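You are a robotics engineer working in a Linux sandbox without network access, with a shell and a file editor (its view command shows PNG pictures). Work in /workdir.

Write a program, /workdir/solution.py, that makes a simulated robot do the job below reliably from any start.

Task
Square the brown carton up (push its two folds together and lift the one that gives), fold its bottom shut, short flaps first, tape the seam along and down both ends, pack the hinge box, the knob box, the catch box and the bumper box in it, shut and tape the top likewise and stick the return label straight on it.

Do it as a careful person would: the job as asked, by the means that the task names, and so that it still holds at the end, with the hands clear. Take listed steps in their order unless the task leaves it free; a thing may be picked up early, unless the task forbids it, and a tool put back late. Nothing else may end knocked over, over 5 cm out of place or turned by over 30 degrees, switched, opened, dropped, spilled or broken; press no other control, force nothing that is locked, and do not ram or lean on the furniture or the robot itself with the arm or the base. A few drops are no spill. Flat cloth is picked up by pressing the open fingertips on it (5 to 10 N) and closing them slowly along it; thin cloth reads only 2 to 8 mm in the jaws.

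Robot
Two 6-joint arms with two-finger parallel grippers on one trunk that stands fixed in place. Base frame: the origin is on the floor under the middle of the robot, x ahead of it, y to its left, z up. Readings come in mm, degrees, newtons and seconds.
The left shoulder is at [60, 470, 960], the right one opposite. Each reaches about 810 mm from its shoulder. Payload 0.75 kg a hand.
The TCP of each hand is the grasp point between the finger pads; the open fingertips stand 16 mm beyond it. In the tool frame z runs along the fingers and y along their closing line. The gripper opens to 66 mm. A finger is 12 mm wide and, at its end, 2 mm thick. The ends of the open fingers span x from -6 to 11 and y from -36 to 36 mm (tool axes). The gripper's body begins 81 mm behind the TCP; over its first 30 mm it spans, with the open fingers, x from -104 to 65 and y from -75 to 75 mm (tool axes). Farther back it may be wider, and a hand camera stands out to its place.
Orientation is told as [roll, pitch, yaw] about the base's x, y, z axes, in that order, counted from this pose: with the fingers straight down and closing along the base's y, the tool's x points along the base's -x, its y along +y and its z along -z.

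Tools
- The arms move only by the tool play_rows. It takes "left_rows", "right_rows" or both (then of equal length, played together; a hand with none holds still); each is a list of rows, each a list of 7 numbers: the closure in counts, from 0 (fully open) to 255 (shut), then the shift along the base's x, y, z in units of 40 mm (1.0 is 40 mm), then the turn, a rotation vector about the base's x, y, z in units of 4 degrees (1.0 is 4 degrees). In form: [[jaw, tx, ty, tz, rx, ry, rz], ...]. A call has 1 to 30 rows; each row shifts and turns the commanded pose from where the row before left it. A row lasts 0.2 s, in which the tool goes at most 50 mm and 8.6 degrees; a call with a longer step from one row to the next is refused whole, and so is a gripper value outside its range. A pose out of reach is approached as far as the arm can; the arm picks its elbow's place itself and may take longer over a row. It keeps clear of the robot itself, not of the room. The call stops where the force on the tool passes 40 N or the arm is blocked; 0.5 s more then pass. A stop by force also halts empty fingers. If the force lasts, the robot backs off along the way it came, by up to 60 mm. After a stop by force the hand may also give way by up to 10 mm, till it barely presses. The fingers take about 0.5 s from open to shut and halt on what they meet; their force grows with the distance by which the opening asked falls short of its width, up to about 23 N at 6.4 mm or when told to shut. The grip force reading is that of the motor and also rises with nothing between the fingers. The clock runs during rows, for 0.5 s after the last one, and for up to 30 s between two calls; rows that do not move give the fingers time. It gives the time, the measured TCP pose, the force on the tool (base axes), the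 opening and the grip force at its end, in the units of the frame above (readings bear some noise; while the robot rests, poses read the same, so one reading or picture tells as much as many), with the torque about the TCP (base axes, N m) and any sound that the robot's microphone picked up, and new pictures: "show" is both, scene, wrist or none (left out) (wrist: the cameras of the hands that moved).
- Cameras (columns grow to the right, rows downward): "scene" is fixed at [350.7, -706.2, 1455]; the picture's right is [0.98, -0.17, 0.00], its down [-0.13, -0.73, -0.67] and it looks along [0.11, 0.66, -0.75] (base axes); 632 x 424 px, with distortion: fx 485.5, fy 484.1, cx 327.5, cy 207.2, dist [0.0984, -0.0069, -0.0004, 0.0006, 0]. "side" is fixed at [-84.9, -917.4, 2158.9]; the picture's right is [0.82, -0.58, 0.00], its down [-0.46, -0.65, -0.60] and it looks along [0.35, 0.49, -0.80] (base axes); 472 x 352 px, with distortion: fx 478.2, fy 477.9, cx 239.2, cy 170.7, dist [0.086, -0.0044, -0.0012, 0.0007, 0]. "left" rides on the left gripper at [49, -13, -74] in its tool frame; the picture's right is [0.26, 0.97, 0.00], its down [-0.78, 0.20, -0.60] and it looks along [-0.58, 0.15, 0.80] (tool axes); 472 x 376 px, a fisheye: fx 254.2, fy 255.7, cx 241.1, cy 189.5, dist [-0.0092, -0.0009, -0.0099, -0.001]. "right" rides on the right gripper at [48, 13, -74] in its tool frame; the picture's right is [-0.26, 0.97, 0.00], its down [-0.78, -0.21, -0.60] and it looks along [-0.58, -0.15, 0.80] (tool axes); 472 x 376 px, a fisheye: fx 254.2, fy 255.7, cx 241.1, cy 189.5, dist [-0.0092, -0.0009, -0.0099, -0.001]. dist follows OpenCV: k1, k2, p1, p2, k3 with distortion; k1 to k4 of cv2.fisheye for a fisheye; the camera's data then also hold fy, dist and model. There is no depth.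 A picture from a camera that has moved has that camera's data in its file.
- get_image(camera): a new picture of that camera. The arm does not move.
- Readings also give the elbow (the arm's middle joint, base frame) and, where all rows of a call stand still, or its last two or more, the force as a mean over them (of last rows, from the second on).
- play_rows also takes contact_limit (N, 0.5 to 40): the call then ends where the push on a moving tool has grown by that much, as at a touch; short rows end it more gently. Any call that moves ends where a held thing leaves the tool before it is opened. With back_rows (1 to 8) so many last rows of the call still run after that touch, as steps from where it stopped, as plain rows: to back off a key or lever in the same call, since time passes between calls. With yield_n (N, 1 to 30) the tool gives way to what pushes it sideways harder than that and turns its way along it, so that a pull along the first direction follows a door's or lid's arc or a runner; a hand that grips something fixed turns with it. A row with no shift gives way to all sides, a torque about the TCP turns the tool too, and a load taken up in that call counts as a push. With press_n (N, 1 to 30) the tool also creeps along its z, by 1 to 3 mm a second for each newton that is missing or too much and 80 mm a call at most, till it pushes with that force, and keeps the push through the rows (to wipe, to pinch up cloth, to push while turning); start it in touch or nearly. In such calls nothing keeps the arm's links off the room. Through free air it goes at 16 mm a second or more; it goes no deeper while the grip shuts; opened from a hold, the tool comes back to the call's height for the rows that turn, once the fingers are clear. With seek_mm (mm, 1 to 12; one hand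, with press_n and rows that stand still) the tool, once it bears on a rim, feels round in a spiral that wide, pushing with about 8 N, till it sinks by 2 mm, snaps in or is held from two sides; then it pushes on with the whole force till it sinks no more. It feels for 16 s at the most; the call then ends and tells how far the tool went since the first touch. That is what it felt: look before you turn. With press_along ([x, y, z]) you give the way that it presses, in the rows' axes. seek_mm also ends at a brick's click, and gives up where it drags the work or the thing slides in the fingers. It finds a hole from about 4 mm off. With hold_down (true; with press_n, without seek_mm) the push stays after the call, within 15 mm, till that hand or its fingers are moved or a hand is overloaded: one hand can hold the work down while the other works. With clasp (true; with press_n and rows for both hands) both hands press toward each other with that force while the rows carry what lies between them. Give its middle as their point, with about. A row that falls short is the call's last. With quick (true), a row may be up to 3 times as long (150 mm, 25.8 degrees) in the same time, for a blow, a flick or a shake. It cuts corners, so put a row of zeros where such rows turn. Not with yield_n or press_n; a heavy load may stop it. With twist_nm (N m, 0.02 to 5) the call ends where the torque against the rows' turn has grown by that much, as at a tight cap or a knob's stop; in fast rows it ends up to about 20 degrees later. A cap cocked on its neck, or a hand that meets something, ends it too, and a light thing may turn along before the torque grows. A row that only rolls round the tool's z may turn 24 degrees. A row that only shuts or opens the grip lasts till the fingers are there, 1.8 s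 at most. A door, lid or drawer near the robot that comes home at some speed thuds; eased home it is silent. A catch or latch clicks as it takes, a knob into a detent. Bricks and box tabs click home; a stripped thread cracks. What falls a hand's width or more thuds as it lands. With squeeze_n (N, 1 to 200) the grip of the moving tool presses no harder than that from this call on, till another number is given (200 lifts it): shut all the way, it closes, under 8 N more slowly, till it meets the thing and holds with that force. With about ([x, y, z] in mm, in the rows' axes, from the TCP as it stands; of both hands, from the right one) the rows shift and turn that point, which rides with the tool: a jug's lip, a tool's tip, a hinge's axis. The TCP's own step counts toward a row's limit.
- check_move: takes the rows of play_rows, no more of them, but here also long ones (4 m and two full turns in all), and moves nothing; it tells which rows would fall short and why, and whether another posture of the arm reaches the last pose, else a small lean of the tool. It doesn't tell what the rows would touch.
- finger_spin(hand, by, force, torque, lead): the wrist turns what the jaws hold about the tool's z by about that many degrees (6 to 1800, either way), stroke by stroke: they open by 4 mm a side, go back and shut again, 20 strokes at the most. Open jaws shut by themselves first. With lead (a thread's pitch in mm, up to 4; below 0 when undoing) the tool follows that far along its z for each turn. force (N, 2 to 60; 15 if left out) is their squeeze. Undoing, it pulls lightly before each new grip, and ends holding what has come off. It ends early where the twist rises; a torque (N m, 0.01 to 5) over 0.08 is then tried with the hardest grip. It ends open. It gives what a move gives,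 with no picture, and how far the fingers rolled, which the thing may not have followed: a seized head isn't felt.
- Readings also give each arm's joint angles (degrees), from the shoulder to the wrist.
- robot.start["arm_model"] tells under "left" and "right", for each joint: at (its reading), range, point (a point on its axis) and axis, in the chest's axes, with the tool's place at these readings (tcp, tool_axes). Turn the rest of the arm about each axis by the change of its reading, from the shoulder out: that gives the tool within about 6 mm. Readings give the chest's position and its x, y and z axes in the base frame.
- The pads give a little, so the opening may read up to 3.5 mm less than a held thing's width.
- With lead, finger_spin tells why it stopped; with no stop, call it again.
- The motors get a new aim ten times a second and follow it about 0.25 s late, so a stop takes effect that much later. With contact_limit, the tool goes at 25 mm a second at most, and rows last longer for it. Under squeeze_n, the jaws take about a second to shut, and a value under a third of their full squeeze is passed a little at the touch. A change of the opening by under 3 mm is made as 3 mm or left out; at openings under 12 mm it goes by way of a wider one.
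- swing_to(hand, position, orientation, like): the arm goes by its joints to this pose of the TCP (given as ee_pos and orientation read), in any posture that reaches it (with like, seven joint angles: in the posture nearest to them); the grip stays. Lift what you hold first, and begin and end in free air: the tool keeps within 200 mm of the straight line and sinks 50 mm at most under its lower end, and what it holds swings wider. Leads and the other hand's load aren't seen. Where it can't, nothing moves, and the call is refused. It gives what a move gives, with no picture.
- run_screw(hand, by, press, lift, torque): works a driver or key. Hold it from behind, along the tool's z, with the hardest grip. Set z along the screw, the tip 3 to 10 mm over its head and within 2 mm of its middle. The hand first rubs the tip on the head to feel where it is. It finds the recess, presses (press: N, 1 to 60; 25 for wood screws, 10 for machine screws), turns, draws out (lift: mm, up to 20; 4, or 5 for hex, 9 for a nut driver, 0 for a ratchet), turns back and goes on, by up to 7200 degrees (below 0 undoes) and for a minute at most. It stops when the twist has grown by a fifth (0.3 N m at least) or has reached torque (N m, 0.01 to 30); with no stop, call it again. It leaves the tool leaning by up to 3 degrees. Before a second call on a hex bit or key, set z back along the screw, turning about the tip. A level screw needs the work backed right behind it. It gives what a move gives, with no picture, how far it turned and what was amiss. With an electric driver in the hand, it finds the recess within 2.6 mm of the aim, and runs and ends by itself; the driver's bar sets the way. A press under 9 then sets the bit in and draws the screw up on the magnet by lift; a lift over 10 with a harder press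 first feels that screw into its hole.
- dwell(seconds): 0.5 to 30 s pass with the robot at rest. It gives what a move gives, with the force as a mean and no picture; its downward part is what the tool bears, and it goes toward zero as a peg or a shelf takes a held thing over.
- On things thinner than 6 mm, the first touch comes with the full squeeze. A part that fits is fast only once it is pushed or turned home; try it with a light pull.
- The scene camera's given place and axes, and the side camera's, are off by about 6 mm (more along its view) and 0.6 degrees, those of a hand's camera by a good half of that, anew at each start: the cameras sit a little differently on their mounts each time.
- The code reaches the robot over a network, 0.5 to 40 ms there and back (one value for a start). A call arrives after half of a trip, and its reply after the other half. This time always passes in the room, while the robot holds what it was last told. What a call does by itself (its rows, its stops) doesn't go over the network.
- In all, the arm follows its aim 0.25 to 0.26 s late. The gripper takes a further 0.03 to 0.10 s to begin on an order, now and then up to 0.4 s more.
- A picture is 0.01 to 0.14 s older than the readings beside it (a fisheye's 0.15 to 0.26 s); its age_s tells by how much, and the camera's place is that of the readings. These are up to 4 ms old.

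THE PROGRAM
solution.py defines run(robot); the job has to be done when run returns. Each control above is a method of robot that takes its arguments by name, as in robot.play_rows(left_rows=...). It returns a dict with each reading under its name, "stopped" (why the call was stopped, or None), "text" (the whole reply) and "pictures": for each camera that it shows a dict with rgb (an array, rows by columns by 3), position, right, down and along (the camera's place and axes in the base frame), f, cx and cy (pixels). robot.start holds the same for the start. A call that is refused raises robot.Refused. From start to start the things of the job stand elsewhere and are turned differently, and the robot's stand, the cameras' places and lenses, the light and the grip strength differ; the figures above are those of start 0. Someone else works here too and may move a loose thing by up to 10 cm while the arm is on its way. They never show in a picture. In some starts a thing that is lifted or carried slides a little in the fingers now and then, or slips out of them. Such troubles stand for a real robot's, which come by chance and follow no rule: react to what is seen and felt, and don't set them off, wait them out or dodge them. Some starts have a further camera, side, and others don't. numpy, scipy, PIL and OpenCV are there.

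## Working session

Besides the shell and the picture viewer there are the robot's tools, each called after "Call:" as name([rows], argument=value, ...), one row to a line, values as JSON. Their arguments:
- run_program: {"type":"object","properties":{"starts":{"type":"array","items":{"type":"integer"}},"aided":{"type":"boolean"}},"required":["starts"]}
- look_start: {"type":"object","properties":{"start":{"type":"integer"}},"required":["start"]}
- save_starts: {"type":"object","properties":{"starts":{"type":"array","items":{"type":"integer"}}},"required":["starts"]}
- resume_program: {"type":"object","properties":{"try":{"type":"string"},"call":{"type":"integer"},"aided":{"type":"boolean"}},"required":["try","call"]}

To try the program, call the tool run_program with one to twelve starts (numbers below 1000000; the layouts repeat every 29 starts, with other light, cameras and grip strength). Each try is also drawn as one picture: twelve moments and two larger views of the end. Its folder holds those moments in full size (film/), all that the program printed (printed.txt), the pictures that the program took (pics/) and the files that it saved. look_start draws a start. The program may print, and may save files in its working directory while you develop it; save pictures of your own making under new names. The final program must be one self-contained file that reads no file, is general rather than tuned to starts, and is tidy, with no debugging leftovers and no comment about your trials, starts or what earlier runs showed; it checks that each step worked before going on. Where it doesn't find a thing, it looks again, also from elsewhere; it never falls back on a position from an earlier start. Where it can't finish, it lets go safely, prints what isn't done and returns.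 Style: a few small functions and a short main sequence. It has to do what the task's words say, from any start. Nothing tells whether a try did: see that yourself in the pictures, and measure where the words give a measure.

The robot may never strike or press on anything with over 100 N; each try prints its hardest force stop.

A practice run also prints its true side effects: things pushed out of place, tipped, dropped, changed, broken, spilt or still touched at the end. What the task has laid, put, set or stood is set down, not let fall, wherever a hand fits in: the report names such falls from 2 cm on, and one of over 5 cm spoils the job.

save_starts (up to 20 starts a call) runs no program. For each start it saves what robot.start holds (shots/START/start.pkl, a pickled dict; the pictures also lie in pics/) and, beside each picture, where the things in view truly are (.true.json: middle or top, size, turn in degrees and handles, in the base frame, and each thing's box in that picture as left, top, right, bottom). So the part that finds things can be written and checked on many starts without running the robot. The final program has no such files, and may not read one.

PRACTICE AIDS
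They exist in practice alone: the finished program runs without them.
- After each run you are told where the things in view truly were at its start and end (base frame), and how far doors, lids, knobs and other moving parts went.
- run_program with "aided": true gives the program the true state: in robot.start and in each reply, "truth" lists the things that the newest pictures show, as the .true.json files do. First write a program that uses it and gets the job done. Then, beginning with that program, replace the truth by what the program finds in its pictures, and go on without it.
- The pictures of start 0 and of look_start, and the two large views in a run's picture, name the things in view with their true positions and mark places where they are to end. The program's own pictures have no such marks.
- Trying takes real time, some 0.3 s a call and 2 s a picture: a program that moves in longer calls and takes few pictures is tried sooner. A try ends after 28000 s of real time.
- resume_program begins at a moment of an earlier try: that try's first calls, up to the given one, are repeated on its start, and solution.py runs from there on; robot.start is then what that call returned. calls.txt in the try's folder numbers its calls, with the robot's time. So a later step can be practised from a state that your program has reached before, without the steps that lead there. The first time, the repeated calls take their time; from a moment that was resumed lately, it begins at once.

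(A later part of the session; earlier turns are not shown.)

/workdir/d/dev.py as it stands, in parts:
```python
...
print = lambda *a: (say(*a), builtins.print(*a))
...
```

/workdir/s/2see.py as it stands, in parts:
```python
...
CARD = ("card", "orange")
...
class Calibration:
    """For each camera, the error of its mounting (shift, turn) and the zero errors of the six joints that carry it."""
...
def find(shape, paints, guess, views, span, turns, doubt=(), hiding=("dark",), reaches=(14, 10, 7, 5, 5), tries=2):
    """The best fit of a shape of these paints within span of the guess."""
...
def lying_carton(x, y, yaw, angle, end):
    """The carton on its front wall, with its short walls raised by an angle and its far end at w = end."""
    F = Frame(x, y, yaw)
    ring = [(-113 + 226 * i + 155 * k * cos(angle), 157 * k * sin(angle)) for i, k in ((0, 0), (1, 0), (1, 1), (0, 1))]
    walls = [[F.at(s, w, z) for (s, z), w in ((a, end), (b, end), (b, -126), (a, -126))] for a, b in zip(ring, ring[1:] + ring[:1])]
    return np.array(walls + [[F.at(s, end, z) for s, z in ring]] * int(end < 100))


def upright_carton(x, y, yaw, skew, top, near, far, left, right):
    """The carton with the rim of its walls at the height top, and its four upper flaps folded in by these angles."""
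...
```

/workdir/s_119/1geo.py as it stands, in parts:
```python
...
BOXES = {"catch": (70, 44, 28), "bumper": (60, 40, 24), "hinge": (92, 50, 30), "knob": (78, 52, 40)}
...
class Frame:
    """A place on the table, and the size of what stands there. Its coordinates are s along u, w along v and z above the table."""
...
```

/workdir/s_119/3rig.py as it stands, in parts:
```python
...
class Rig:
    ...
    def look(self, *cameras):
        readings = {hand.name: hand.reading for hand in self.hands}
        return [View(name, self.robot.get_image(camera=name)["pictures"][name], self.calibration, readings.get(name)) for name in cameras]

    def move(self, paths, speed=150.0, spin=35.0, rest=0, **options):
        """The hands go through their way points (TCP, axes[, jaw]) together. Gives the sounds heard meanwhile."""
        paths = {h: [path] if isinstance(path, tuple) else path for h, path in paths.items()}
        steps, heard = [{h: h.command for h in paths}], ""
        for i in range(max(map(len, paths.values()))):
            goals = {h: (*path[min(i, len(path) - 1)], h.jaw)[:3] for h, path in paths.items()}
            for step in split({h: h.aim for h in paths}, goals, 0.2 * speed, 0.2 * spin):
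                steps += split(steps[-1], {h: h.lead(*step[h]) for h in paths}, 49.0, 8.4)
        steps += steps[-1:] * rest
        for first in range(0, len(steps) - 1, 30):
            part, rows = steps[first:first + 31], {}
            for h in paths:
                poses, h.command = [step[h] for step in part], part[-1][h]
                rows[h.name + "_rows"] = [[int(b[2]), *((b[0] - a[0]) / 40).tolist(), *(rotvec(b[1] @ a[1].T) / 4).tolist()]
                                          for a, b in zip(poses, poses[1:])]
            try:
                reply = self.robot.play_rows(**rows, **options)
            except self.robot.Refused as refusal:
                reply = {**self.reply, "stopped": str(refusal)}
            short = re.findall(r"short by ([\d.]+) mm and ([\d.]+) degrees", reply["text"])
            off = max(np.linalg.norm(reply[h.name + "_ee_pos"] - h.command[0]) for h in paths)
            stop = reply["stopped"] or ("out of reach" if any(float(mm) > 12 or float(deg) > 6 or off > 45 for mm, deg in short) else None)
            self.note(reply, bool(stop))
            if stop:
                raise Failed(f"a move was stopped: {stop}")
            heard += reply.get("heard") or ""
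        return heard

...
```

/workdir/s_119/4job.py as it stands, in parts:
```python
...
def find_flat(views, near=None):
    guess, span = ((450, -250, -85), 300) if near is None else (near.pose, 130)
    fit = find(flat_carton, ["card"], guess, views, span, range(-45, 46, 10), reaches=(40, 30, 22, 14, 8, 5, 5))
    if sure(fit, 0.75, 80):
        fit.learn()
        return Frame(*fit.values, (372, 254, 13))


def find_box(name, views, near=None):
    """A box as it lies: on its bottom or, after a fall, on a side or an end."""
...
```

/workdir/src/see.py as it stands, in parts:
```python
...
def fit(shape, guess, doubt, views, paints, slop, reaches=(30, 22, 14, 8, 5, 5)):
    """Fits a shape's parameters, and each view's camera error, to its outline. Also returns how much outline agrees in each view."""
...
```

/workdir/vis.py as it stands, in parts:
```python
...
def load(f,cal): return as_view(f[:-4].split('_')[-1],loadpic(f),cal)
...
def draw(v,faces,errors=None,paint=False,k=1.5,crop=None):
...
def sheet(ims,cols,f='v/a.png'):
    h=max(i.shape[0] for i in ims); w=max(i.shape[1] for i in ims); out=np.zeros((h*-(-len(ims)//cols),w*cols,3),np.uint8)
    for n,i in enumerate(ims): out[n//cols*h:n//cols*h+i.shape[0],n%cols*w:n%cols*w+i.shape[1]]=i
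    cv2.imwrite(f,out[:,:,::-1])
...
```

Call:
run_program(starts=[125,136,138,140], aided=true)

```text
start 125: the program ran to its end; ended at 1134 s after 569 calls; force stops 0; side effects: none; picture: runs/120_start125/film.png
truly, at the start (base frame, mm): brown carton middle [445.0, -271.0, 742.0], turned -114.0 degrees; hinge box middle [611.0, -68.0, 755.0], turned 145.0 degrees; brown carton inside top [405.0, -253.0, 818.0], turned -114.0 degrees; knob box middle [355.0, -51.0, 760.0], turned -116.0 degrees; catch box middle [462.0, 58.0, 754.0], turned 1.0 degrees; bumper box middle [452.0, -29.0, 752.0], turned 103.0 degrees; return label middle [623.0, 65.0, 815.0], turned -73.0 degrees; brown carton back wall middle [385.0, -408.0, 751.0], turned to 178.0 degrees (shut 90.0, open 0.0); brown carton back top flap middle [466.0, -444.0, 751.0], turned to 0.0 degrees (shut 90.0, open 0.0); brown carton back bottom flap middle [303.0, -372.0, 751.0], turned to 0.0 degrees (shut 90.0, open 0.0); brown carton front top flap middle [526.0, -307.0, 742.0], turned to 0.0 degrees (shut 90.0, open 0.0); brown carton left wall middle [460.0, -239.0, 748.0], turned to 2.0 degrees (shut 90.0, open 0.0); brown carton left top flap middle [537.0, -273.0, 748.0], turned to 0.0 degrees (shut 90.0, open 0.0); brown carton front bottom flap middle [364.0, -235.0, 742.0], turned to 0.0 degrees (shut 90.0, open 0.0); brown carton left bottom flap middle [382.0, -204.0, 748.0], turned to 0.0 degrees (shut 90.0, open 0.0); blue tape gun middle [514.0, -670.0, 769.0], turned 12.0 degrees
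truly, at the end (base frame, mm): brown carton middle [460.0, -133.0, 792.0], turned -47.0 degrees; return label middle [435.0, -158.0, 845.0], turned -136.0 degrees; brown carton back top flap middle [377.0, -213.0, 843.0], turned to 90.0 degrees (shut 90.0, open 0.0); brown carton right top flap middle [455.0, -240.0, 839.0], turned to 90.0 degrees (shut 90.0, open 0.0); brown carton back wall middle [349.0, -239.0, 792.0], turned to 90.6 degrees (shut 90.0, open 0.0); brown carton right wall middle [482.0, -267.0, 792.0], turned to 89.4 degrees (shut 90.0, open 0.0); brown carton front top flap middle [432.0, -159.0, 843.0], turned to 90.3 degrees (shut 90.0, open 0.0); brown carton left top flap middle [354.0, -132.0, 839.0], turned to 90.0 degrees (shut 90.0, open 0.0); brown carton left wall middle [328.0, -105.0, 792.0], turned to 89.4 degrees (shut 90.0, open 0.0); blue tape gun middle [512.0, -673.0, 769.0], turned 12.0 degrees
truly, parts that move: brown carton back wall turns from 90 (shut) to 0 (open) degrees: 178 at the start, 45 to 178 on the way, 90.6 at the end; brown carton back top flap turns from 90 (shut) to 0 (open) degrees: 0 at the start, -2.6 to 90.4 on the way, 90 at the end; brown carton back bottom flap turns from 90 (shut) to 0 (open) degrees: 0 at the start, -9.5 to 90.9 on the way, 90 at the end; brown carton front top flap turns from 90 (shut) to 0 (open) degrees: 0 at the start, -89.5 to 90.5 on the way, 90.3 at the end; brown carton left wall turns from 90 (shut) to 0 (open) degrees: 2 at the start, 2 to 135 on the way, 89.4 at the end; brown carton left top flap turns from 90 (shut) to 0 (open) degrees: 0 at the start, 0 to 146.3 on the way, 90 at the end; brown carton front bottom flap turns from 90 (shut) to 0 (open) degrees: 0 at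 the start, -1.5 to 90.8 on the way, 90.3 at the end; brown carton left bottom flap turns from 90 (shut) to 0 (open) degrees: 0 at the start, 0 to 160 on the way, 90 at the end
The carton is packed, taped and labelled.

start 136: the program ran to its end; ended at 1006 s after 540 calls; force stops 0; side effects: none; picture: runs/120_start136/film.png
truly, at the start (base frame, mm): brown carton middle [500.0, -135.0, 742.0], turned -90.0 degrees; hinge box middle [400.0, 75.0, 755.0], turned 4.0 degrees; brown carton inside top [455.0, -135.0, 818.0], turned -90.0 degrees; knob box middle [371.0, 194.0, 760.0], turned 13.0 degrees; catch box middle [525.0, 44.0, 754.0], turned 118.0 degrees; bumper box middle [507.0, 203.0, 752.0], turned 85.0 degrees; return label middle [620.0, 155.0, 815.0], turned -90.0 degrees; brown carton left bottom flap middle [415.0, -100.0, 748.0], turned to 0.0 degrees (shut 90.0, open 0.0); brown carton front bottom flap middle [411.0, -135.0, 742.0], turned to 0.0 degrees (shut 90.0, open 0.0); brown carton back bottom flap middle [411.0, -285.0, 751.0], turned to 0.0 degrees (shut 90.0, open 0.0); brown carton left wall middle [500.0, -100.0, 748.0], turned to 2.0 degrees (shut 90.0, open 0.0); brown carton back wall middle [500.0, -285.0, 751.0], turned to 178.0 degrees (shut 90.0, open 0.0); brown carton left top flap middle [585.0, -100.0, 748.0], turned to 0.0 degrees (shut 90.0, open 0.0); brown carton front top flap middle [589.0, -135.0, 742.0], turned to 0.0 degrees (shut 90.0, open 0.0); brown carton back top flap middle [589.0, -285.0, 751.0], turned to 0.0 degrees (shut 90.0, open 0.0)
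truly, at the end (base frame, mm): brown carton middle [445.0, -97.0, 792.0], turned -46.0 degrees; knob box middle [424.0, -163.0, 772.0], turned 47.0 degrees; bumper box middle [477.0, -189.0, 759.0], turned 53.0 degrees; return label middle [620.0, 155.0, 815.0], turned -90.0 degrees; brown carton back top flap middle [339.0, -210.0, 881.0], turned to -1.1 degrees (shut 90.0, open 0.0); brown carton right top flap middle [471.0, -233.0, 877.0], turned to -0.0 degrees (shut 90.0, open 0.0); brown carton back wall middle [340.0, -209.0, 792.0], turned to 92.6 degrees (shut 90.0, open 0.0); brown carton right wall middle [471.0, -233.0, 792.0], turned to 87.4 degrees (shut 90.0, open 0.0); brown carton left top flap middle [315.0, -73.0, 877.0], turned to 0.7 degrees (shut 90.0, open 0.0); brown carton right bottom flap middle [443.0, -207.0, 746.0], turned to 89.8 degrees (shut 90.0, open 0.0); blue tape gun middle [519.0, -531.0, 769.0], turned 9.0 degrees; brown carton front top flap middle [467.0, -76.0, 865.0], turned to -53.9 degrees (shut 90.0, open 0.0); brown carton left wall middle [314.0, -73.0, 792.0], turned to 87.4 degrees (shut 90.0, open 0.0); label feeder middle [646.0, 155.0, 777.0], turned -90.0 degrees
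truly, parts that move: brown carton left bottom flap turns from 90 (shut) to 0 (open) degrees: 0 at the start, 0 to 158.3 on the way, 89.8 at the end; brown carton front bottom flap turns from 90 (shut) to 0 (open) degrees: 0 at the start, -1.1 to 90.5 on the way, 90.1 at the end; brown carton back bottom flap turns from 90 (shut) to 0 (open) degrees: 0 at the start, -11.8 to 90.5 on the way, 90 at the end; brown carton left wall turns from 90 (shut) to 0 (open) degrees: 2 at the start, 2 to 135 on the way, 87.4 at the end; brown carton back wall turns from 90 (shut) to 0 (open) degrees: 178 at the start, 45 to 178 on the way, 92.6 at the end; brown carton left top flap turns from 90 (shut) to 0 (open) degrees: 0 at the start, 0 to 0.7 on the way, 0.7 at the end; brown carton front top flap turns from 90 (shut) to 0 (open) degrees: 0 at the start, -95.6 to 11.8 on the way, -53.9 at the end; brown carton back top flap turns from 90 (shut) to 0 (open) degrees: 0 at the start, -2.5 to 1.5 on the way, -1.1 at the end
Trying again: the carton is not seen below the box.
Trying again: a thing is no longer to be found.
Trying again: a thing is no longer to be found.
Gave up because a thing is no longer to be found. Not done: pack the boxes, shut and tape the top, stick the label on.

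start 138: the program ran to its end; ended at 1023 s after 533 calls; force stops 0; side effects: none; picture: runs/120_start138/film.png
truly, at the start (base frame, mm): brown carton middle [319.0, -41.0, 742.0], turned -74.0 degrees; hinge box middle [409.0, 166.0, 755.0], turned -175.0 degrees; brown carton inside top [276.0, -54.0, 818.0], turned -74.0 degrees; knob box middle [333.0, 383.0, 760.0], turned 152.0 degrees; catch box middle [531.0, 121.0, 754.0], turned -169.0 degrees; bumper box middle [350.0, 277.0, 752.0], turned -70.0 degrees; return label middle [523.0, 255.0, 815.0], turned -84.0 degrees; label feeder middle [549.0, 257.0, 777.0], turned -84.0 degrees; brown carton back wall middle [361.0, -185.0, 751.0], turned to 178.0 degrees (shut 90.0, open 0.0); brown carton left wall middle [309.0, -8.0, 748.0], turned to 2.0 degrees (shut 90.0, open 0.0); brown carton front top flap middle [405.0, -17.0, 742.0], turned to 0.0 degrees (shut 90.0, open 0.0); brown carton left top flap middle [391.0, 16.0, 748.0], turned to 0.0 degrees (shut 90.0, open 0.0); brown carton back top flap middle [446.0, -161.0, 751.0], turned to 0.0 degrees (shut 90.0, open 0.0); brown carton front bottom flap middle [234.0, -66.0, 742.0], turned to 0.0 degrees (shut 90.0, open 0.0); brown carton left bottom flap middle [228.0, -31.0, 748.0], turned to 0.0 degrees (shut 90.0, open 0.0); brown carton back bottom flap middle [275.0, -210.0, 751.0], turned to 0.0 degrees (shut 90.0, open 0.0)
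truly, at the end (base frame, mm): brown carton middle [468.0, -123.0, 792.0], turned -47.0 degrees; return label middle [447.0, -156.0, 845.0], turned -135.0 degrees; brown carton back top flap middle [388.0, -206.0, 843.0], turned to 90.1 degrees (shut 90.0, open 0.0); brown carton right top flap middle [463.0, -233.0, 838.0], turned to 91.6 degrees (shut 90.0, open 0.0); brown carton back wall middle [360.0, -232.0, 792.0], turned to 92.5 degrees (shut 90.0, open 0.0); brown carton right wall middle [490.0, -260.0, 792.0], turned to 87.5 degrees (shut 90.0, open 0.0); brown carton front top flap middle [440.0, -149.0, 843.0], turned to 90.3 degrees (shut 90.0, open 0.0); blue tape gun middle [499.0, -369.0, 769.0], turned 31.0 degrees; brown carton left top flap middle [365.0, -123.0, 839.0], turned to 90.0 degrees (shut 90.0, open 0.0); label feeder middle [549.0, 257.0, 777.0], turned -84.0 degrees; brown carton left wall middle [337.0, -96.0, 792.0], turned to 87.5 degrees (shut 90.0, open 0.0)
truly, parts that move: brown carton back wall turns from 90 (shut) to 0 (open) degrees: 178 at the start, 46.8 to 178 on the way, 92.5 at the end; brown carton left wall turns from 90 (shut) to 0 (open) degrees: 2 at the start, 2 to 133.2 on the way, 87.5 at the end; brown carton front top flap turns from 90 (shut) to 0 (open) degrees: 0 at the start, -90 to 90.4 on the way, 90.3 at the end; brown carton left top flap turns from 90 (shut) to 0 (open) degrees: 0 at the start, -0.6 to 146.2 on the way, 90 at the end; brown carton back top flap turns from 90 (shut) to 0 (open) degrees: 0 at the start, -3.2 to 90.4 on the way, 90.1 at the end; brown carton front bottom flap turns from 90 (shut) to 0 (open) degrees: 0 at the start, -1.4 to 90.6 on the way, 90 at the end; brown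 carton left bottom flap turns from 90 (shut) to 0 (open) degrees: 0 at the start, 0 to 160.6 on the way, 89.8 at the end; brown carton back bottom flap turns from 90 (shut) to 0 (open) degrees: 0 at the start, -21.5 to 90.6 on the way, 90 at the end
The carton is packed, taped and labelled.

start 140: the program ran to its end; ended at 1004 s after 515 calls; force stops 0; side effects: none; picture: runs/120_start140/film.png
truly, at the start (base frame, mm): brown carton middle [462.0, -112.0, 742.0], turned -62.0 degrees; hinge box middle [338.0, 108.0, 755.0], turned -157.0 degrees; brown carton inside top [422.0, -132.0, 818.0], turned -62.0 degrees; knob box middle [375.0, 237.0, 760.0], turned 49.0 degrees; catch box middle [457.0, 134.0, 754.0], turned -30.0 degrees; bumper box middle [476.0, 239.0, 752.0], turned 82.0 degrees; return label middle [576.0, 136.0, 815.0], turned -63.0 degrees; brown carton left bottom flap middle [370.0, -120.0, 748.0], turned to 0.0 degrees (shut 90.0, open 0.0); brown carton front bottom flap middle [383.0, -153.0, 742.0], turned to 0.0 degrees (shut 90.0, open 0.0); brown carton left wall middle [445.0, -80.0, 748.0], turned to 2.0 degrees (shut 90.0, open 0.0); brown carton left top flap middle [520.0, -41.0, 748.0], turned to 0.0 degrees (shut 90.0, open 0.0); brown carton front top flap middle [540.0, -70.0, 742.0], turned to 0.0 degrees (shut 90.0, open 0.0); brown carton back bottom flap middle [453.0, -286.0, 751.0], turned to 0.0 degrees (shut 90.0, open 0.0); label feeder middle [599.0, 148.0, 777.0], turned -63.0 degrees; brown carton back wall middle [532.0, -244.0, 751.0], turned to 178.0 degrees (shut 90.0, open 0.0); brown carton right bottom flap middle [473.0, -315.0, 744.0], turned to -0.0 degrees (shut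 90.0, open 0.0)
truly, at the end (base frame, mm): brown carton middle [455.0, -134.0, 792.0], turned -48.0 degrees; return label middle [430.0, -164.0, 845.0], turned -137.0 degrees; brown carton back top flap middle [372.0, -214.0, 843.0], turned to 89.9 degrees (shut 90.0, open 0.0); brown carton right top flap middle [447.0, -243.0, 839.0], turned to 90.0 degrees (shut 90.0, open 0.0); brown carton back wall middle [343.0, -239.0, 792.0], turned to 91.7 degrees (shut 90.0, open 0.0); brown carton right wall middle [473.0, -271.0, 792.0], turned to 88.3 degrees (shut 90.0, open 0.0); brown carton front top flap middle [427.0, -160.0, 843.0], turned to 90.3 degrees (shut 90.0, open 0.0); brown carton left top flap middle [351.0, -131.0, 839.0], turned to 90.0 degrees (shut 90.0, open 0.0); brown carton left wall middle [325.0, -103.0, 792.0], turned to 88.3 degrees (shut 90.0, open 0.0); blue tape gun middle [540.0, -528.0, 769.0], turned 12.0 degrees; label feeder middle [599.0, 148.0, 777.0], turned -63.0 degrees
truly, parts that move: brown carton left bottom flap turns from 90 (shut) to 0 (open) degrees: 0 at the start, 0 to 160.1 on the way, 89.9 at the end; brown carton front bottom flap turns from 90 (shut) to 0 (open) degrees: 0 at the start, -0.2 to 90.9 on the way, 90.2 at the end; brown carton left wall turns from 90 (shut) to 0 (open) degrees: 2 at the start, 2 to 135 on the way, 88.3 at the end; brown carton left top flap turns from 90 (shut) to 0 (open) degrees: 0 at the start, 0 to 146.3 on the way, 90 at the end; brown carton front top flap turns from 90 (shut) to 0 (open) degrees: 0 at the start, -87.7 to 90.3 on the way, 90.3 at the end; brown carton back bottom flap turns from 90 (shut) to 0 (open) degrees: 0 at the start, -10.6 to 90.9 on the way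, 90 at the end; brown carton back wall turns from 90 (shut) to 0 (open) degrees: 178 at the start, 45 to 178 on the way, 91.7 at the end; brown carton right bottom flap turns from 90 (shut) to 0 (open) degrees: -0 at the start, -0 to 161.7 on the way, 89.7 at the end
The carton is packed, taped and labelled.
```

```bash
cd /workdir; W=170 ./lg.sh 120_start136 | grep -v ' rd \|held \|!! hands' | grep -n 'upright\|pack\|pick\|Trying' | tail -32; cat s/2see.py
```

```text
4:  #22 pick l hinge True w49.3 ('in tool', '9,-0,12', 't', 0)
7:  #33 pick l catch True w45.0 ('in tool', '5,-7,8', 't', 1)
28:  #250 pick l catch True w43.1 ('in tool', '-1,-4,12', 't', 0)
31:  #262 pick r catch True w43.1 ('in tool', '14,7,7', 't', 0)
32:  #266_31 upright  400,-139,-49 err 12,-2,2 0.74/58 2,103,-0,-53,-1,1
34:   packed catch c:1464 b:24 h:0 k:0
35:[pack_box catch] #282 t=544  ftf=-51 lw=87 carton:448,-91,792 y-48 t90
37:  #291 pick l bumper True w39.7 ('in tool', '-0,6,11', 't', 0)
40:  #303 pick r bumper True w38.1 ('in tool', '12,6,3', 't', 1)
41:  #307_35 upright  403,-145,-47 err 11,-1,1 0.71/58 2,103,-0,-53,-1,-0
43:   packed bumper c:1536 b:1300 h:0 k:0
44:[pack_box bumper] #320 t=607  ftf=-51 lw=87 carton:448,-91,792 y-48 t90
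46:  #328 pick l hinge True w49.3 ('in tool', '-1,-4,14', 't', 0)
49:  #340 pick r hinge True w49.6 ('in tool', '24,8,8', 't', 1)
50:  #344_39 upright  401,-152,-44 err 10,0,1 0.76/55 3,103,-2,-53,-0,-1
52:   packed hinge c:1416 b:1348 h:2124 k:0
53:[pack_box hinge] #360 t=678  ftf=-54 lw=87 carton:445,-97,792 y-46 t90
55:  #368 pick l knob True w51.5 ('in tool', '6,-0,17', 't', 0)
58:  #380 pick r knob True w51.5 ('in tool', '21,8,12', 't', 0)
59:  #384_43 upright  None err False 0.67/54 2,103,-2,-53,-2,2
60:  FAILED pack_box the carton is not seen below the box
61:[pack_box knob] #384 t=722  ftf=-54 lw=87 carton:445,-97,792 y-46 t90
62:Trying again: the carton is not seen below the box.
67:  FAILED pack_box a thing is no longer to be found
68:[pack_box knob] #437 t=823  ftf=-54 lw=87 carton:445,-97,792 y-46 t90
69:Trying again: a thing is no longer to be found.
74:  FAILED pack_box a thing is no longer to be found
75:[pack_box knob] #486 t=906  ftf=-54 lw=87 carton:445,-97,792 y-46 t90
76:Trying again: a thing is no longer to be found.
81:  FAILED pack_box a thing is no longer to be found
82:[pack_box knob] #535 t=990  ftf=-54 lw=87 carton:445,-97,792 y-46 t90
83:Gave up because a thing is no longer to be found. Not done: pack the boxes, shut and tape the top, stick the label on.


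# ---------------------------------------------------------------- pictures

# Each paint's typical log(red / green) and log(blue / green), once the picture is balanced on the table's colour.
PAINTS = {"table": [(-.29, 0), (-.21, -.01)], "dark": [(0, 0), (-.06, .08), (.05, -.09)], "card": [(.19, -.28), (.26, -.41)],
          "orange": [(.4, -.53), (.42, -.8)], "yellow": [(.21, -.95), (.18, -.68)], "red": [(.7, -.08)], "blue": [(-.4, .42), (-.22, .3)],
          "green": [(-.47, -.35), (-.28, -.2)], "grass": [(0, -.33), (-.03, -.6), (-.04, -.82), (.08, -.48)], "white": []}
CARD = ("card", "orange")
CAMERAS = ("left", "right", "scene", "side")


class Calibration:
    """For each camera, the error of its mounting (shift, turn) and the zero errors of the six joints that carry it."""

    def __init__(self):
        self.errors, self.balance = np.zeros((4, 12)), {}
        on_hand, fixed = [2.5] * 3 + [0.3] * 3 + [1, 0.8, 1, 2.5, 2, 2.5], [5] * 3 + [0.5] * 3 + [1] * 6
        self.trust = np.diag(vec(*on_hand * 2, *fixed * 2) ** -2)

    def of(self, camera):
        return self.errors[CAMERAS.index(camera)]


def paint_map(rgb, camera, balances):
    """The index of each pixel's paint."""
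    level = np.log(cv2.GaussianBlur(rgb, (0, 0), 0.7) + 4)
    tone = np.dstack([level[..., 0] - level[..., 1], level[..., 2] - level[..., 1], level.mean(-1)])
    lit = tone[tone[..., 2] > 3.8]
    if camera not in balances:  # the table is the least red of the large areas
        balances[camera] = np.median(lit[lit[:, 0] < np.percentile(lit[:, 0], 9)], axis=0)
    table = lit[(abs(lit - balances[camera]) < (0.12, 0.16, 9)).all(1)]
    if len(table) > 6000:
        balances[camera] = np.median(table, axis=0)
    tone -= balances[camera] + (0.29, 0, 0)
    kinds, samples = zip(*[(i, s) for i, paint in enumerate(PAINTS.values()) for s in paint])
    paint = np.uint8(kinds)[np.argmin([(tone[..., 0] - a) ** 2 + (tone[..., 1] - b) ** 2 for a, b in samples], axis=0)]
    paint[(paint == 1) & (tone[..., 2] > 0.05)] = len(PAINTS) - 1
    paint[rgb.max(-1) < 22] = 1
    return paint


class View:
    """A picture and its camera, which is fixed or rides on a hand whose pose was read."""

    def __init__(self, camera, data, calibration, read=None):
        self.camera, self.data, self.calibration, self.read = camera, data, calibration, read
        self.rgb = np.float32(data["rgb"])
        self.paint = paint_map(self.rgb, camera, calibration.balance)
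        p, R = read or (np.zeros(3), np.eye(3))
        self.mount = (data["position"] - p) @ R, R.T @ np.column_stack([data[k] for k in ("right", "down", "along")])

    def shows(self, paints, hiding=("dark",)):
        """1 where the picture has one of the paints, 0 where something may hide them, else -1."""
        return np.float32([1 if name in paints else 0 if name in hiding else -1 for name in PAINTS])[self.paint]

    def place(self, errors=None):
        errors = self.calibration.of(self.camera) if errors is None else errors
        p, R = nudged(self.camera, *self.read, errors[6:]) if self.read else (np.zeros(3), np.eye(3))
        return p + R @ (self.mount[0] + errors[:3]), R @ self.mount[1] @ spun(errors[3:6])

    def pixels(self, points, errors=None):
        origin, axes = self.place(errors)
        x, y, z = np.moveaxis((points - origin) @ axes, -1, 0)
        k = self.data["dist"]
        if self.data["model"] == "fisheye":
            r = np.hypot(x, y) + 1e-9
            angle = np.arctan2(r, z)
            scale = angle / r * np.polyval([*k[3::-1], 1], np.minimum(angle, 1.2) ** 2)
        else:
            z = np.maximum(z, 1)
            scale = np.polyval([k[4], k[1], k[0], 1], np.minimum((x * x + y * y) / z / z, 1.5)) / z
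        return np.stack([self.data["f"] * x * scale + self.data["cx"], self.data["fy"] * y * scale + self.data["cy"]], -1)


def sample(image, pixels, smooth=cv2.INTER_NEAREST):
    return cv2.remap(image, np.float32(pixels), None, smooth)


def rim(faces, count=12):
    """Points round each four-cornered face."""
    return faces[:, :, None] + (np.arange(count) + 0.5)[:, None] / count * (np.roll(faces, -1, 1) - faces)[:, :, None]


def cover(view, pixels):
    mask = np.zeros(view.paint.shape, np.uint8)
    for face in pixels:
        cv2.fillPoly(mask, [np.int32(8 * np.clip(face.reshape(-1, 2), -3000, 3000))], 1, shift=3)
    return mask


def match(view, evidence, pixels, reach):
    """The points of a thing's outline that have an edge of the picture within reach: their numbers, normals, edge places and
    weights. Last, how much outline lies on an edge, and how much is in plain sight."""
    mask, along = cover(view, pixels), np.gradient(pixels, axis=2).reshape(-1, 2)
    pixels, step = pixels.reshape(-1, 2), np.linalg.norm(along, axis=1)
    normal = along[:, ::-1] * (1, -1) / (step[:, None] + 1e-9)
    outward = np.diff(np.int8(sample(mask, pixels[:, None] + vec(2.5, -2.5)[:, None] * normal[:, None])))[:, 0]
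    which = np.flatnonzero(outward * (pixels > 4).all(1) * (pixels < vec(*mask.shape[::-1]) - 5).all(1))
    if not len(which):
        return which, normal[which], pixels[which], step[which], np.zeros(2)
    normal, offsets = normal[which] * outward[which, None], np.arange(-reach - 4.0, reach + 5)
    lines = pixels[which, None] + offsets[:, None] * normal[:, None]
    seen = sample(evidence, lines)
    edge = cv2.filter2D(seen, -1, vec(1, 1, 1, 0, 0, 0, -1, -1, -1)[None] / 6) > 0.8
    nearest = offsets[np.argmin(np.where(edge, abs(offsets), 99), axis=1)]
    slope = np.linalg.norm(np.gradient(sample(view.rgb, lines, cv2.INTER_LINEAR), axis=1), axis=2)
    weight = slope ** 4 * edge * (abs(offsets - nearest[:, None]) < 4) + 1e-9
    shift, found, share = weight @ offsets / weight.sum(1), edge.any(1), np.minimum(step[which], 12) / 12
    agrees = found & (abs(shift) < 2.5)
    plain = agrees | (seen[:, [reach, -reach - 1]] != 0).all(1)
    return which[found], normal[found], (pixels[which] + shift[:, None] * normal)[found], share[found], vec(share @ agrees, share @ plain)


def slopes_of(view, outlines, errors, found):
    """How far each matched point misses its edge, and how that changes with the shape's parameters and the camera's errors."""
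    which, normal, edges = found[:3]
    miss = lambda points, errors: ((view.pixels(points.reshape(-1, 3)[which], errors) - edges) * normal).sum(1)
    base = miss(outlines[0], errors)
    changed = [miss(points, errors) for points in outlines[1:]] + [miss(outlines[0], errors + 0.01 * e) for e in np.eye(12)]
    return base, (np.array(changed) - base).T / 0.01


class Fit:
    """A shape's parameters, fitted to its outline in some views together with the calibration and a little play in each view."""

    def __init__(self, shape, guess, doubt, views, evidence, reaches=(30, 22, 14, 8, 5, 5)):
        self.calibration, n = views[0].calibration, len(guess)
        prior = np.r_[guess, self.calibration.errors.ravel(), np.zeros(6 * len(views))]
        trust = block_diag(np.diag((vec(*doubt) + 1e-3) ** -2), self.calibration.trust, np.diag(np.tile([1.0] * 3 + [16] * 3, len(views))))
        spread = np.zeros((len(views), 12, len(prior)))
        for i, view in enumerate(views):
            spread[i, :, n + 12 * CAMERAS.index(view.camera):][:, :12] = np.eye(12)
            spread[i, :6, n + 48 + 6 * i:][:, :6] = np.eye(6)
        x = prior.copy()
        for reach in reaches:
            outlines = [rim(shape(*x[:n] + 0.01 * e)) for e in np.eye(n + 1, n, -1)]
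            found = [match(view, seen, view.pixels(outlines[0], to @ x), reach) for view, seen, to in zip(views, evidence, spread)]
            parts = [slopes_of(view, outlines, to @ x, f) for view, to, f in zip(views, spread, found)]
            slopes = np.vstack([s @ np.vstack([np.eye(n, len(x)), to]) for (_, s), to in zip(parts, spread)])
            base, share, step = np.concatenate([b for b, _ in parts]), np.concatenate([f[3] for f in found]), np.zeros(len(x))
            for _ in range(6):
                weighted = slopes.T * share / 6 / (1 + ((base + slopes @ step) / (0.3 * reach)) ** 2) ** 2
                step = -np.linalg.solve(weighted @ slopes + trust, weighted @ base + trust @ (x - prior))
            x += step
        covariance = np.linalg.inv(weighted @ slopes + trust)
        self.values, self.errors, self.covariance = x[:n], x[n:n + 48].reshape(4, 12), covariance[n:n + 48, n:n + 48]
        self.agreed, self.plain = sum(f[4] for f in found)
        self.score, self.share = 2 * self.agreed - self.plain, self.agreed / (self.plain + 1)

    def learn(self):
        self.calibration.errors, self.calibration.trust = self.errors, np.linalg.inv(self.covariance)


def scan(shape, guess, span, turns, views, evidence, cell=5):
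    """Likely poses of a shape, best first: its shadow as cast from each camera is slid over that picture's plan of the table."""
    faces = shape(*guess)
    level, half = faces[..., 2].mean(), int(1.6 * abs(faces[..., :2] - guess[:2]).max() / cell) + 4
    steps = cell * np.arange(-(span // cell) - half, span // cell + half + 1)
    grid = np.dstack(np.broadcast_arrays(guess[0] + steps, guess[1] + steps[:, None], level))
    plans, found = [sample(seen, view.pixels(grid)) for view, seen in zip(views, evidence)], []
    for by in turns:
        pose, score = guess + by * np.eye(len(guess))[2], 0
        faces = shape(*pose)
        for view, plan in zip(views, plans):
            eye, mask = view.place()[0], np.zeros((2 * half + 1,) * 2, np.float32)
            shadow = eye + (faces - eye) * (eye[2] - level) / np.maximum(eye[2] - faces[..., 2:], 20)
            for face in (shadow[..., :2] - guess[:2]) / cell + half:
                cv2.fillPoly(mask, [np.int32(8 * face)], 1, shift=3)
            ring = cv2.dilate(mask, np.ones((7, 7))) - mask
            score = score + cv2.matchTemplate(plan, mask - ring * np.float32(min(1, mask.sum() / (ring.sum() + 1))), cv2.TM_CCORR)
        _, best, _, place = cv2.minMaxLoc(score)
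        pose[:2] += cell * (vec(*place) - span // cell)
        found.append((best, pose))
    return [pose for _, pose in sorted(found, key=lambda f: -f[0])]


def find(shape, paints, guess, views, span, turns, doubt=(), hiding=("dark",), reaches=(14, 10, 7, 5, 5), tries=2):
    """The best fit of a shape of these paints within span of the guess."""
    stressed = [view.shows(paints[:1], (*hiding, *paints)) for view in views]
    starts = scan(shape, vec(*guess), span, turns, views, [np.maximum(seen, (1 + 2 * ("white" in paints[1:])) * seen) for seen in stressed])
    evidence = [view.shows(paints, hiding) for view in views]
    fits = []
    for pose in starts[:tries]:
        fits.append(Fit(shape, pose, (30, 30, 20, *doubt), views, evidence, reaches))
        if len(fits) > 1 and max(fit.share for fit in fits) > 0.8:
            break
    return max(fits, key=lambda fit: fit.score)


# ---------------------------------------------------------------- the things' shapes

def block(F, s, w, z):
    """The six faces of a block that spans these ranges in a frame."""
    corners = np.array([F.at(a, b, c) for a in s for b in w for c in z])
    return corners[[[0, 1, 3, 2], [4, 5, 7, 6], [0, 1, 5, 4], [2, 3, 7, 6], [0, 2, 6, 4], [1, 3, 7, 5]]]


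def box_shape(length, width, height):
    return lambda x, y, yaw, z=0.0: block(Frame(x, y, yaw), (-length / 2, length / 2), (-width / 2, width / 2), (z, z + height))


def flat_carton(x, y, yaw):
    F = Frame(x, y, yaw)
    return np.concatenate([block(F, (-186, 35), (-127, 127), (0, 4)), block(F, (35, 186), (-123, 123), (2, 6)),
                           block(F, (-186, -35), (-123, 123), (6, 10)), block(F, (-35, 186), (-127, 127), (9, 12.5))])


def lying_carton(x, y, yaw, angle, end):
    """The carton on its front wall, with its short walls raised by an angle and its far end at w = end."""
    F = Frame(x, y, yaw)
    ring = [(-113 + 226 * i + 155 * k * cos(angle), 157 * k * sin(angle)) for i, k in ((0, 0), (1, 0), (1, 1), (0, 1))]
    walls = [[F.at(s, w, z) for (s, z), w in ((a, end), (b, end), (b, -126), (a, -126))] for a, b in zip(ring, ring[1:] + ring[:1])]
    return np.array(walls + [[F.at(s, end, z) for s, z in ring]] * int(end < 100))


def upright_carton(x, y, yaw, skew, top, near, far, left, right):
    """The carton with the rim of its walls at the height top, and its four upper flaps folded in by these angles."""
    F = Frame(x, y, yaw)
    F.v = heading(yaw + 90 + skew)
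    faces = [*block(F, (-113.5, 113.5), (-78.5, 78.5), (0, top))]
    for side, angle, short in ((-1, near, left), (1, far, right)):
        w, z = side * (77.5 - 76 * sin(angle)), top + 1 + 76 * cos(angle)
        faces.append([F.at(-110, side * 77.5, top), F.at(110, side * 77.5, top), F.at(110, w, z), F.at(-110, w, z)])
        s, z = side * (112.5 - 76 * sin(short)), top - 3 + 76 * cos(short)
        faces.append([F.at(side * 112.5, -74, top - 3), F.at(side * 112.5, 74, top - 3), F.at(s, 74, z), F.at(s, -74, z)])
    return np.array(faces)


def label_shape(z):
    return lambda x, y, yaw: block(Frame(x, y, yaw), (-38, 38), (-57, 57), (z, z))[5:]


# The tape gun's blue handle and hub, from the middle of its roller, in the axes that it has lying on the table.
SECTION = [(25.8, -15), (40.8, -15), (44.3, -11.5), (44.3, 11.5), (40.8, 15), (25.8, 15), (22.3, 11.5), (22.3, -11.5)]
HANDLE = np.array([[(x0, *a), (x0, *b), (x1, *b), (x1, *a)] for a, b in zip(SECTION, SECTION[1:] + SECTION[:1])
                   for x0, x1 in ((-296.5, -240), (-240, -166.5))])
HUB = np.array([[(38 * cos(a + b) - 107, 38 * sin(a + b) + 59.5, 24) for b in (0, 30, 180, 210)] for a in range(0, 180, 30)])


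def lying_gun(side):
    """The gun with its roll up (side 1) or, after a fall, down (side -1)."""
    parts = (np.vstack([HANDLE, HUB * (1, 1, side)]) + (141.5, -51, 1)) * (1, side, side) @ turn((0, 1, 0), 5 * min(side, 0)).T
    return lambda x, y, yaw: Frame(x, y, yaw).at(0, 0, 28 + side) + parts @ turn(UP, yaw).T
```

```bash
cd /workdir; cat vis.py; grep -n "def mark" -A14 d/dev.py; grep -n "def begin" -A14 d/dev.py; W=150 ./lg.sh 120_start138 | grep -v ' rd \|held \|!! hands' | head -24; sed -n 60,188p s/1geo.py
```

```text
import glob,json,pickle,time
exec(''.join(open(f).read() for f in sorted(glob.glob('/workdir/s/[0-8]*.py'))))
from geo import loadpic,start
from geo import truth as shot_truth
np.set_printoptions(precision=1,suppress=True,linewidth=200)
CAM={'left':vec(49,-13,-74),'right':vec(48,13,-74)}
CAX={'left':np.array([[.26,.97,0],[-.78,.2,-.6],[-.58,.15,.8]]),'right':np.array([[-.26,.97,0],[-.78,-.21,-.6],[-.58,-.15,.8]])}
def as_view(n,c,cal):
    c={k:(np.array(x) if isinstance(x,list) else x) for k,x in c.items()}; read=None
    if n in CAM:
        U,_,Vt=np.linalg.svd(np.array([c[k] for k in ('right','down','along')]).T@CAX[n]); R=U@Vt; read=(c['position']-R@CAM[n],R)
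    return View(n,c,cal,read)
def load(f,cal): return as_view(f[:-4].split('_')[-1],loadpic(f),cal)
COL=np.uint8([(0,128,128),(30,30,30),(170,120,70),(255,120,0),(255,255,0),(255,0,0),(0,0,255),(0,200,0),(100,130,30),(255,255,255)])
def draw(v,faces,errors=None,paint=False,k=1.5,crop=None):
    im=cv2.resize(COL[v.paint] if paint else np.uint8(v.rgb),None,fx=k,fy=k,interpolation=cv2.INTER_NEAREST if paint else cv2.INTER_CUBIC)
    if faces is not None:
        px=v.pixels(rim(faces),errors).reshape(-1,2)
        for p in px:
            if abs(p).max()<2000: cv2.circle(im,(int((p[0]+.5)*k),int((p[1]+.5)*k)),1 if k>1.2 else 0,(255,0,255),-1)
        if crop:
            c=np.clip(np.median(px,0)*k-crop/2,0,np.maximum(vec(*im.shape[1::-1])-crop,0)).astype(int); im=im[c[1]:c[1]+crop,c[0]:c[0]+crop]
    return im
def sheet(ims,cols,f='v/a.png'):
    h=max(i.shape[0] for i in ims); w=max(i.shape[1] for i in ims); out=np.zeros((h*-(-len(ims)//cols),w*cols,3),np.uint8)
    for n,i in enumerate(ims): out[n//cols*h:n//cols*h+i.shape[0],n%cols*w:n%cols*w+i.shape[1]]=i
    cv2.imwrite(f,out[:,:,::-1])
def true_flat(T):
    t=T['brown carton back wall']; u=unit(np.cross(UP,t['axis'])); u*=-np.sign(u[1]); c=vec(*t['centre'])-75*u; return vec(*c[:2],bearing(u))
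_p=print
exec(open('/workdir/d/dev.py').read()); print=_p; say=_p
np.set_printoptions(precision=1,suppress=True,linewidth=200)
def survey_data(s,run='068'):
    V,K=loads(open(f'/workdir/runs/{run}_start{s}/views.bin','rb').read()); return V,{**shot_truth(s),**K}
47:def mark(rig, tag):
48-    first, rig.first = rig.first, []
49-    open(f'ck_{CALLS[0]}.bin', 'wb').write(dumps((rig, CALLS[0], KNOWN))); rig.first = first
50-    say(f'[{tag}] #{CALLS[0]} t={LAST.get("time_s", 0):.0f}', state())
51-def state(T=None):
52-    T = NOW if T is None else T; s = ''
53-    for n in sorted(T):
54-        t = T[n]
55-        if 'now' in t and abs(t['now']) > 1.5 and n != 'back wall' and not (n == 'right wall' and 'left wall' in T): s += ' ' + ''.join(w[0] for w in n.replace('back', 'K').split()) + f"={t['now']:.0f}"
56-    for n in ('brown carton', 'inside'):
57-        if n in T: t = T[n]; s += f" {n[-6:]}:{fm(t.get('centre', t.get('top')))} y{t['yaw']:.0f}" + (f" t{t['tilt']}" if t.get('tilt') else '')
58-    return s
59-def begin(robot):
60-    spy = Spy(robot)
61-    if RESUME:
59:def begin(robot):
60-    spy = Spy(robot)
61-    if RESUME:
62-        rig, CALLS[0], known = loads(base64.b64decode(RESUME), spy); KNOWN.update({**known, **NOW})
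63-    else: rig = globals().get('Job', Rig)(spy)
64-    LAST['rig'] = rig
65-    return rig
66-def watch(*names):
67-    for name in names:
68-        def wrapper(f, name=name):
69-            def w(rig, *a, **k):
70-                try: return f(rig, *a, **k)
71-                except Failed as e: say('  FAILED', name, e); raise
72-                finally: mark(rig, name + ''.join(' ' + x for x in a if isinstance(x, str)))
73-            return w
== runs/120_start138
[survey] #14 t=15  lw=2 carton:319,-41,742 y-74
   there catch 33 2
  #22 pick l catch True w43.3 ('in tool', '-2,-0,11', 't', 0)
[carry catch] #26 t=45  lw=2
[make_room] #26 t=45  lw=2
[bring_round] #48 t=84  lw=2
[square] #63 t=123  lw=89 carton:489,-9,742 y-112
[stand_up] #81 t=149  lw=87 carton:322,-132,866 y-51 t90
[fold_short_flaps] #99 t=183  lbf=106 lw=87 rbf=106 carton:328,-138,866 y-50 t90
[fold_long_flaps] #108 t=207  Kbf=53 fbf=53 ftf=2 lw=87 carton:325,-137,866 y-51 t90
[take_gun] #136 t=259  Kbf=53 lw=87 carton:322,-135,866 y-48 t90
[lay_tape] #168 t=318  lw=87 carton:323,-134,866 y-48 t90
  #169 leave_carton:4 {'heard': 'snap'}
[put_gun] #177 t=347  lw=87 carton:323,-134,866 y-48 t90
   tape 45,41,37,34,31,28,26,24,36,80,102 | 87,87,87,85 | 17,20,21,22
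[lay_down] #193 t=370  lw=87 carton:347,-118,895 y-47 t180
[stand_up] #206 t=393  lw=87 carton:435,-29,792 y-49 t90
[open_wide] #227 t=432  ftf=-52 lw=87 carton:454,-85,792 y-50 t90
   there catch 33 2
  #235 pick l catch True w42.9 ('in tool', '-2,1,12', 't', 0)
[carry catch] #239 t=455  ftf=-52 lw=87 carton:454,-85,792 y-50 t90
   there catch 33 2
  #247 pick r catch True w42.9 ('in tool', '12,5,8', 't', 0)
def turn(axis, deg):
    return spun(unit(axis) * deg)


def rotvec(R):
    return Rotation.from_matrix(R).as_rotvec(degrees=True)


def tool(azimuth, tilt, roll=0.0):
    """Tool axes: the fingers lean from straight down by tilt towards azimuth, then roll about themselves."""
    return turn(UP, azimuth) @ turn((0, 1, 0), -tilt) @ np.diag([-1.0, 1, -1]) @ turn(UP, roll)


def at_tip(point, R, *jaw, aside=0.0):
    """The way point that puts the fingertips at a point; with aside, the upper fingertip that far from the middle (lower, if negative)."""
    return (point - TIP * R[:, 2] - np.sign(R[2, 1]) * aside * R[:, 1], R, *jaw)


def jaw_for(width):
    return int(round(SHUT * (1 - width / 66)))


class Frame:
    """A place on the table, and the size of what stands there. Its coordinates are s along u, w along v and z above the table."""

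    def __init__(self, x, y, yaw, size=(0, 0, 0)):
        self.c, self.yaw, self.u, self.v = vec(x, y, TABLE), yaw, heading(yaw), heading(yaw + 90)
        self.pose, self.size = vec(x, y, yaw), vec(*size)

    def at(self, s, w, z):
        return self.c + s * self.u + w * self.v + z * UP

    def of(self, p):
        return (p - self.c) @ np.array([self.u, self.v, UP]).T

    def moved(self, s, w, size=None):
        return Frame(*self.at(s, w, 0)[:2], self.yaw, self.size if size is None else size)

    def towards(self, other, share):
        return Frame(*(self.pose + share * (other.pose - self.pose)), self.size)

    def footprint(self):
        return self.c + FOOTPRINT * self.size @ np.array([self.u, self.v, UP])


def clearance(points, things):
    """How far the points keep from the nearest of some things; negative inside one."""
    gaps = [(abs(F.of(points)) - F.size * (0.5, 0.5, 1)).max(1).min() for F in things]
    return min(gaps, default=99)


def gap(F, things):
    return min(clearance(F.footprint(), things), *(clearance(thing.footprint(), [F]) for thing in things))


# ---------------------------------------------------------------- the arm

def joints(side, p, R):
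    """Waist, shoulder, elbow, forearm roll, wrist bend and wrist roll for a TCP pose; the arm is straight if it is too far."""
    w = p - 200 * R[:, 2] - SHOULDER[side]
    d = np.clip(np.linalg.norm(w), 60, 605.8)
    upper = np.degrees(np.arctan2(np.hypot(w[0], w[1]), w[2]) - np.arccos((305.9 ** 2 + d * d - 300 ** 2) / (2 * 305.9 * d)))
    fore = upper + 180 - np.degrees(np.arccos((305.9 ** 2 + 300 ** 2 - d * d) / (2 * 305.9 * 300)))
    M = tool(bearing(w), 180 - fore).T @ R
    return vec(bearing(w), upper - 11.3, fore - upper + 11.3, bearing(M[:, 2]), bearing((M[2, 2], np.hypot(*M[:2, 2]))), bearing((-M[2, 0], M[2, 1])))


def posed(side, q):
    """The TCP pose for these joint angles."""
    out, upper, fore = heading(q[0]), q[1] + 11.3, q[1] + q[2]
    wrist = SHOULDER[side] + 305.9 * (sin(upper) * out + cos(upper) * UP) + 300 * (sin(fore) * out + cos(fore) * UP)
    R = tool(q[0], 180 - fore) @ turn(UP, q[3]) @ turn((0, 1, 0), q[4]) @ turn(UP, q[5])
    return wrist + 200 * R[:, 2], R


def nudged(side, p, R, change):
    """The pose after the joints have turned a little."""
    q = joints(side, p, R)
    after, R = posed(side, q + change)
    return p + after - posed(side, q)[0], R


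def pushing(side, pose, force, torque=None):
    """The way point at which the soft joints, held at the pose, exert a force and a torque about the TCP (or else at the fingertips)."""
    p, R = pose[:2]
    torque = np.cross(TIP * R[:, 2], force) if torque is None else torque
    loads = [(q - p) @ force + np.radians(rotvec(Q @ R.T)) @ torque for q, Q in (nudged(side, p, R, e) for e in np.eye(6))]
    return (*nudged(side, p, R, 3.283 * vec(*loads) / STIFFNESS), *pose[2:])


def slack(side, p, R, *_):
    """The least that a pose leaves of the joints' ranges, the arm's reach and the way to its stand; negative where it can't be had."""
    q, reach = joints(side, p, R)[1:], 604 - np.linalg.norm(p - 200 * R[:, 2] - SHOULDER[side])
    stand = (p + BODY @ R.T - (195, 1e4, 855)).max(1).min()
    return min(*(q - (-99, -99, -168, 12, -168)), *((68, 175, 168, 122, 168) - q), reach, stand)


def ease(side, path):
    """The least slack along a path; negative where the wrist would have to flip."""
    flips = np.abs(np.diff([joints(side, *w[:2]) for w in path], axis=0)).max(initial=0) > 170
    return min(-50 if flips else 99, *(slack(side, *w) for w in path))


def lattice(x, y, z):
    return np.stack(np.meshgrid(*(np.linspace(a, b, 2 + int((b - a) / 14)) for a, b in (x, y, z))), -1).reshape(-1, 3)


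# Points of the hand behind its fingers, in tool axes: finger roots, rail, both cameras and wrist.
BODY = np.vstack([lattice((-37, 20), (-60, 60), (-75, -52)), lattice((-22, 22), (-75, 75), (-100, -75)), lattice((45, 65), (-26, 26), (-92, -72)),
                  lattice((-104, -55), (-21, 21), (-125, -80)), lattice((-28, 28), (-35, 35), (-215, -100))])
FINGERS = np.array([(x, side * (33 + thick * share), z) for z, thick in ((16, 2), (4, 7), (-8, 13), (-20, 18), (-35, 25))
                    for x in (-7, 11) for side in (-1, 1) for share in (0, 1)], float)
HAND = np.vstack([BODY, FINGERS])


def above(p, R, floor):
    """The pose, raised if need be till all of the hand is that high above the table."""
    return p + max(0, TABLE + floor - p[2] - (HAND @ R[2]).min()) * UP, R


def within_reach(side, p, R):
    """The pose, drawn towards the shoulder if it would stretch the arm."""
    w = p - 200 * R[:, 2] - SHOULDER[side]
    excess = np.hypot(*w[:2]) - np.sqrt(max(598 ** 2 - w[2] ** 2, 0))
    return p - max(excess, 0) * heading(bearing(w)), R


def cloud(p, R, *_):
    return p + HAND @ R.T
```

```bash
cd /workdir; cat > t_138.py <<'E'
from vis import *
cal=Calibration(); D='runs/119_start138/pics/'
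V=lambda *ns:[load(glob.glob(D+f'{n:03d}_*.png')[0],cal) for n in ns]
S=V(2,3,6,7,9,10,13,14,15,16)
c=find_flat(S); b={n:find_box(n,S) for n in BOXES}; print(c.pose,{n:F and F.pose for n,F in b.items()})
ims=[]
for ns in ((87,88,89,90),(92,93,94,95)):
    v=V(*ns); fit=find(lambda x,y,yaw,a: lying_carton(x,y,yaw,a,127),CARD,(460,-80,-100,90),v,130,range(-40,41,10),(8,)); print(fit.values,fit.share,fit.agreed)
near=Frame(380,-85,-50)
for ns in ((107,108,109,110),(121,122,123,124),(139,140,141,142),(157,158,159,160)):
    v=V(*ns); fit=find(upright_carton,CARD,(*near.pose,0,179,0,0,0,0),v,130,range(-40,41,10),(4,1,10,10,10,10),tries=1); print(fit.values,fit.share,fit.agreed)
    near=Frame(*fit.values[:3]); ims+=[draw(x,upright_carton(*fit.values),k=0.8) for x in v[:3]]
sheet(ims[:9],3)
E
python3 t_138.py; sed -n 70,100p runs/119_start138/calls.txt | awk '{print $1,$2,$4}' | tr '\n' ';' | sed 's/play_rows/P/g; s/get_image/I/g'
```

```text
[ 342.4 -117.   -74.1] {'catch': array([531.8, 121.3,  11.3]), 'bumper': array([351. , 276.9, 109.8]), 'hinge': array([410.2, 165.6,   4.9]), 'knob': array([335. , 382.3, 151.7])}
[ 483.4  -34.6 -113.5   79.7] 0.9102759146604377 186.70841260671887
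[ 484.4  -34.1 -113.8   79.6] 0.9076626952100649 185.859073066532
[388.8 -97.5 -49.   -9.3 178.7   1.7   0.4   0.9  -0.6] 0.9070853019451083 219.92731367027076
[409.  -81.2 -27.  -21.5 178.4   0.3   4.2  -1.7   0.1] 0.8751118833389638 274.4929611952688
[430.9 -51.1 -12.3 -12.7 178.5   4.9   1.6  -0.3  -2.5] 0.9240730894539817 267.19169348691156
[479.7 -10.2  -5.2 -14.2 178.4   4.1   2.2   1.    0.8] 0.9447251872853801 249.01050052487204
70 137.0 P;71 137.0 I;72 137.1 I;73 137.1 I;74 137.2 I;75 140.0 P;76 140.0 I;77 140.1 I;78 140.1 I;79 140.2 I;80 143.1 P;81 146.8 P;82 148.2 P;83 149.7 P;84 153.9 P;85 156.3 P;86 157.6 P;87 158.9 P;88 162.7 P;89 162.7 I;90 162.7 I;91 162.8 I;92 162.9 I;93 166.9 P;94 168.6 P;95 170.5 P;96 172.1 P;97 173.6 P;98 175.1 P;99 178.9 P;100 182.0 P;
```

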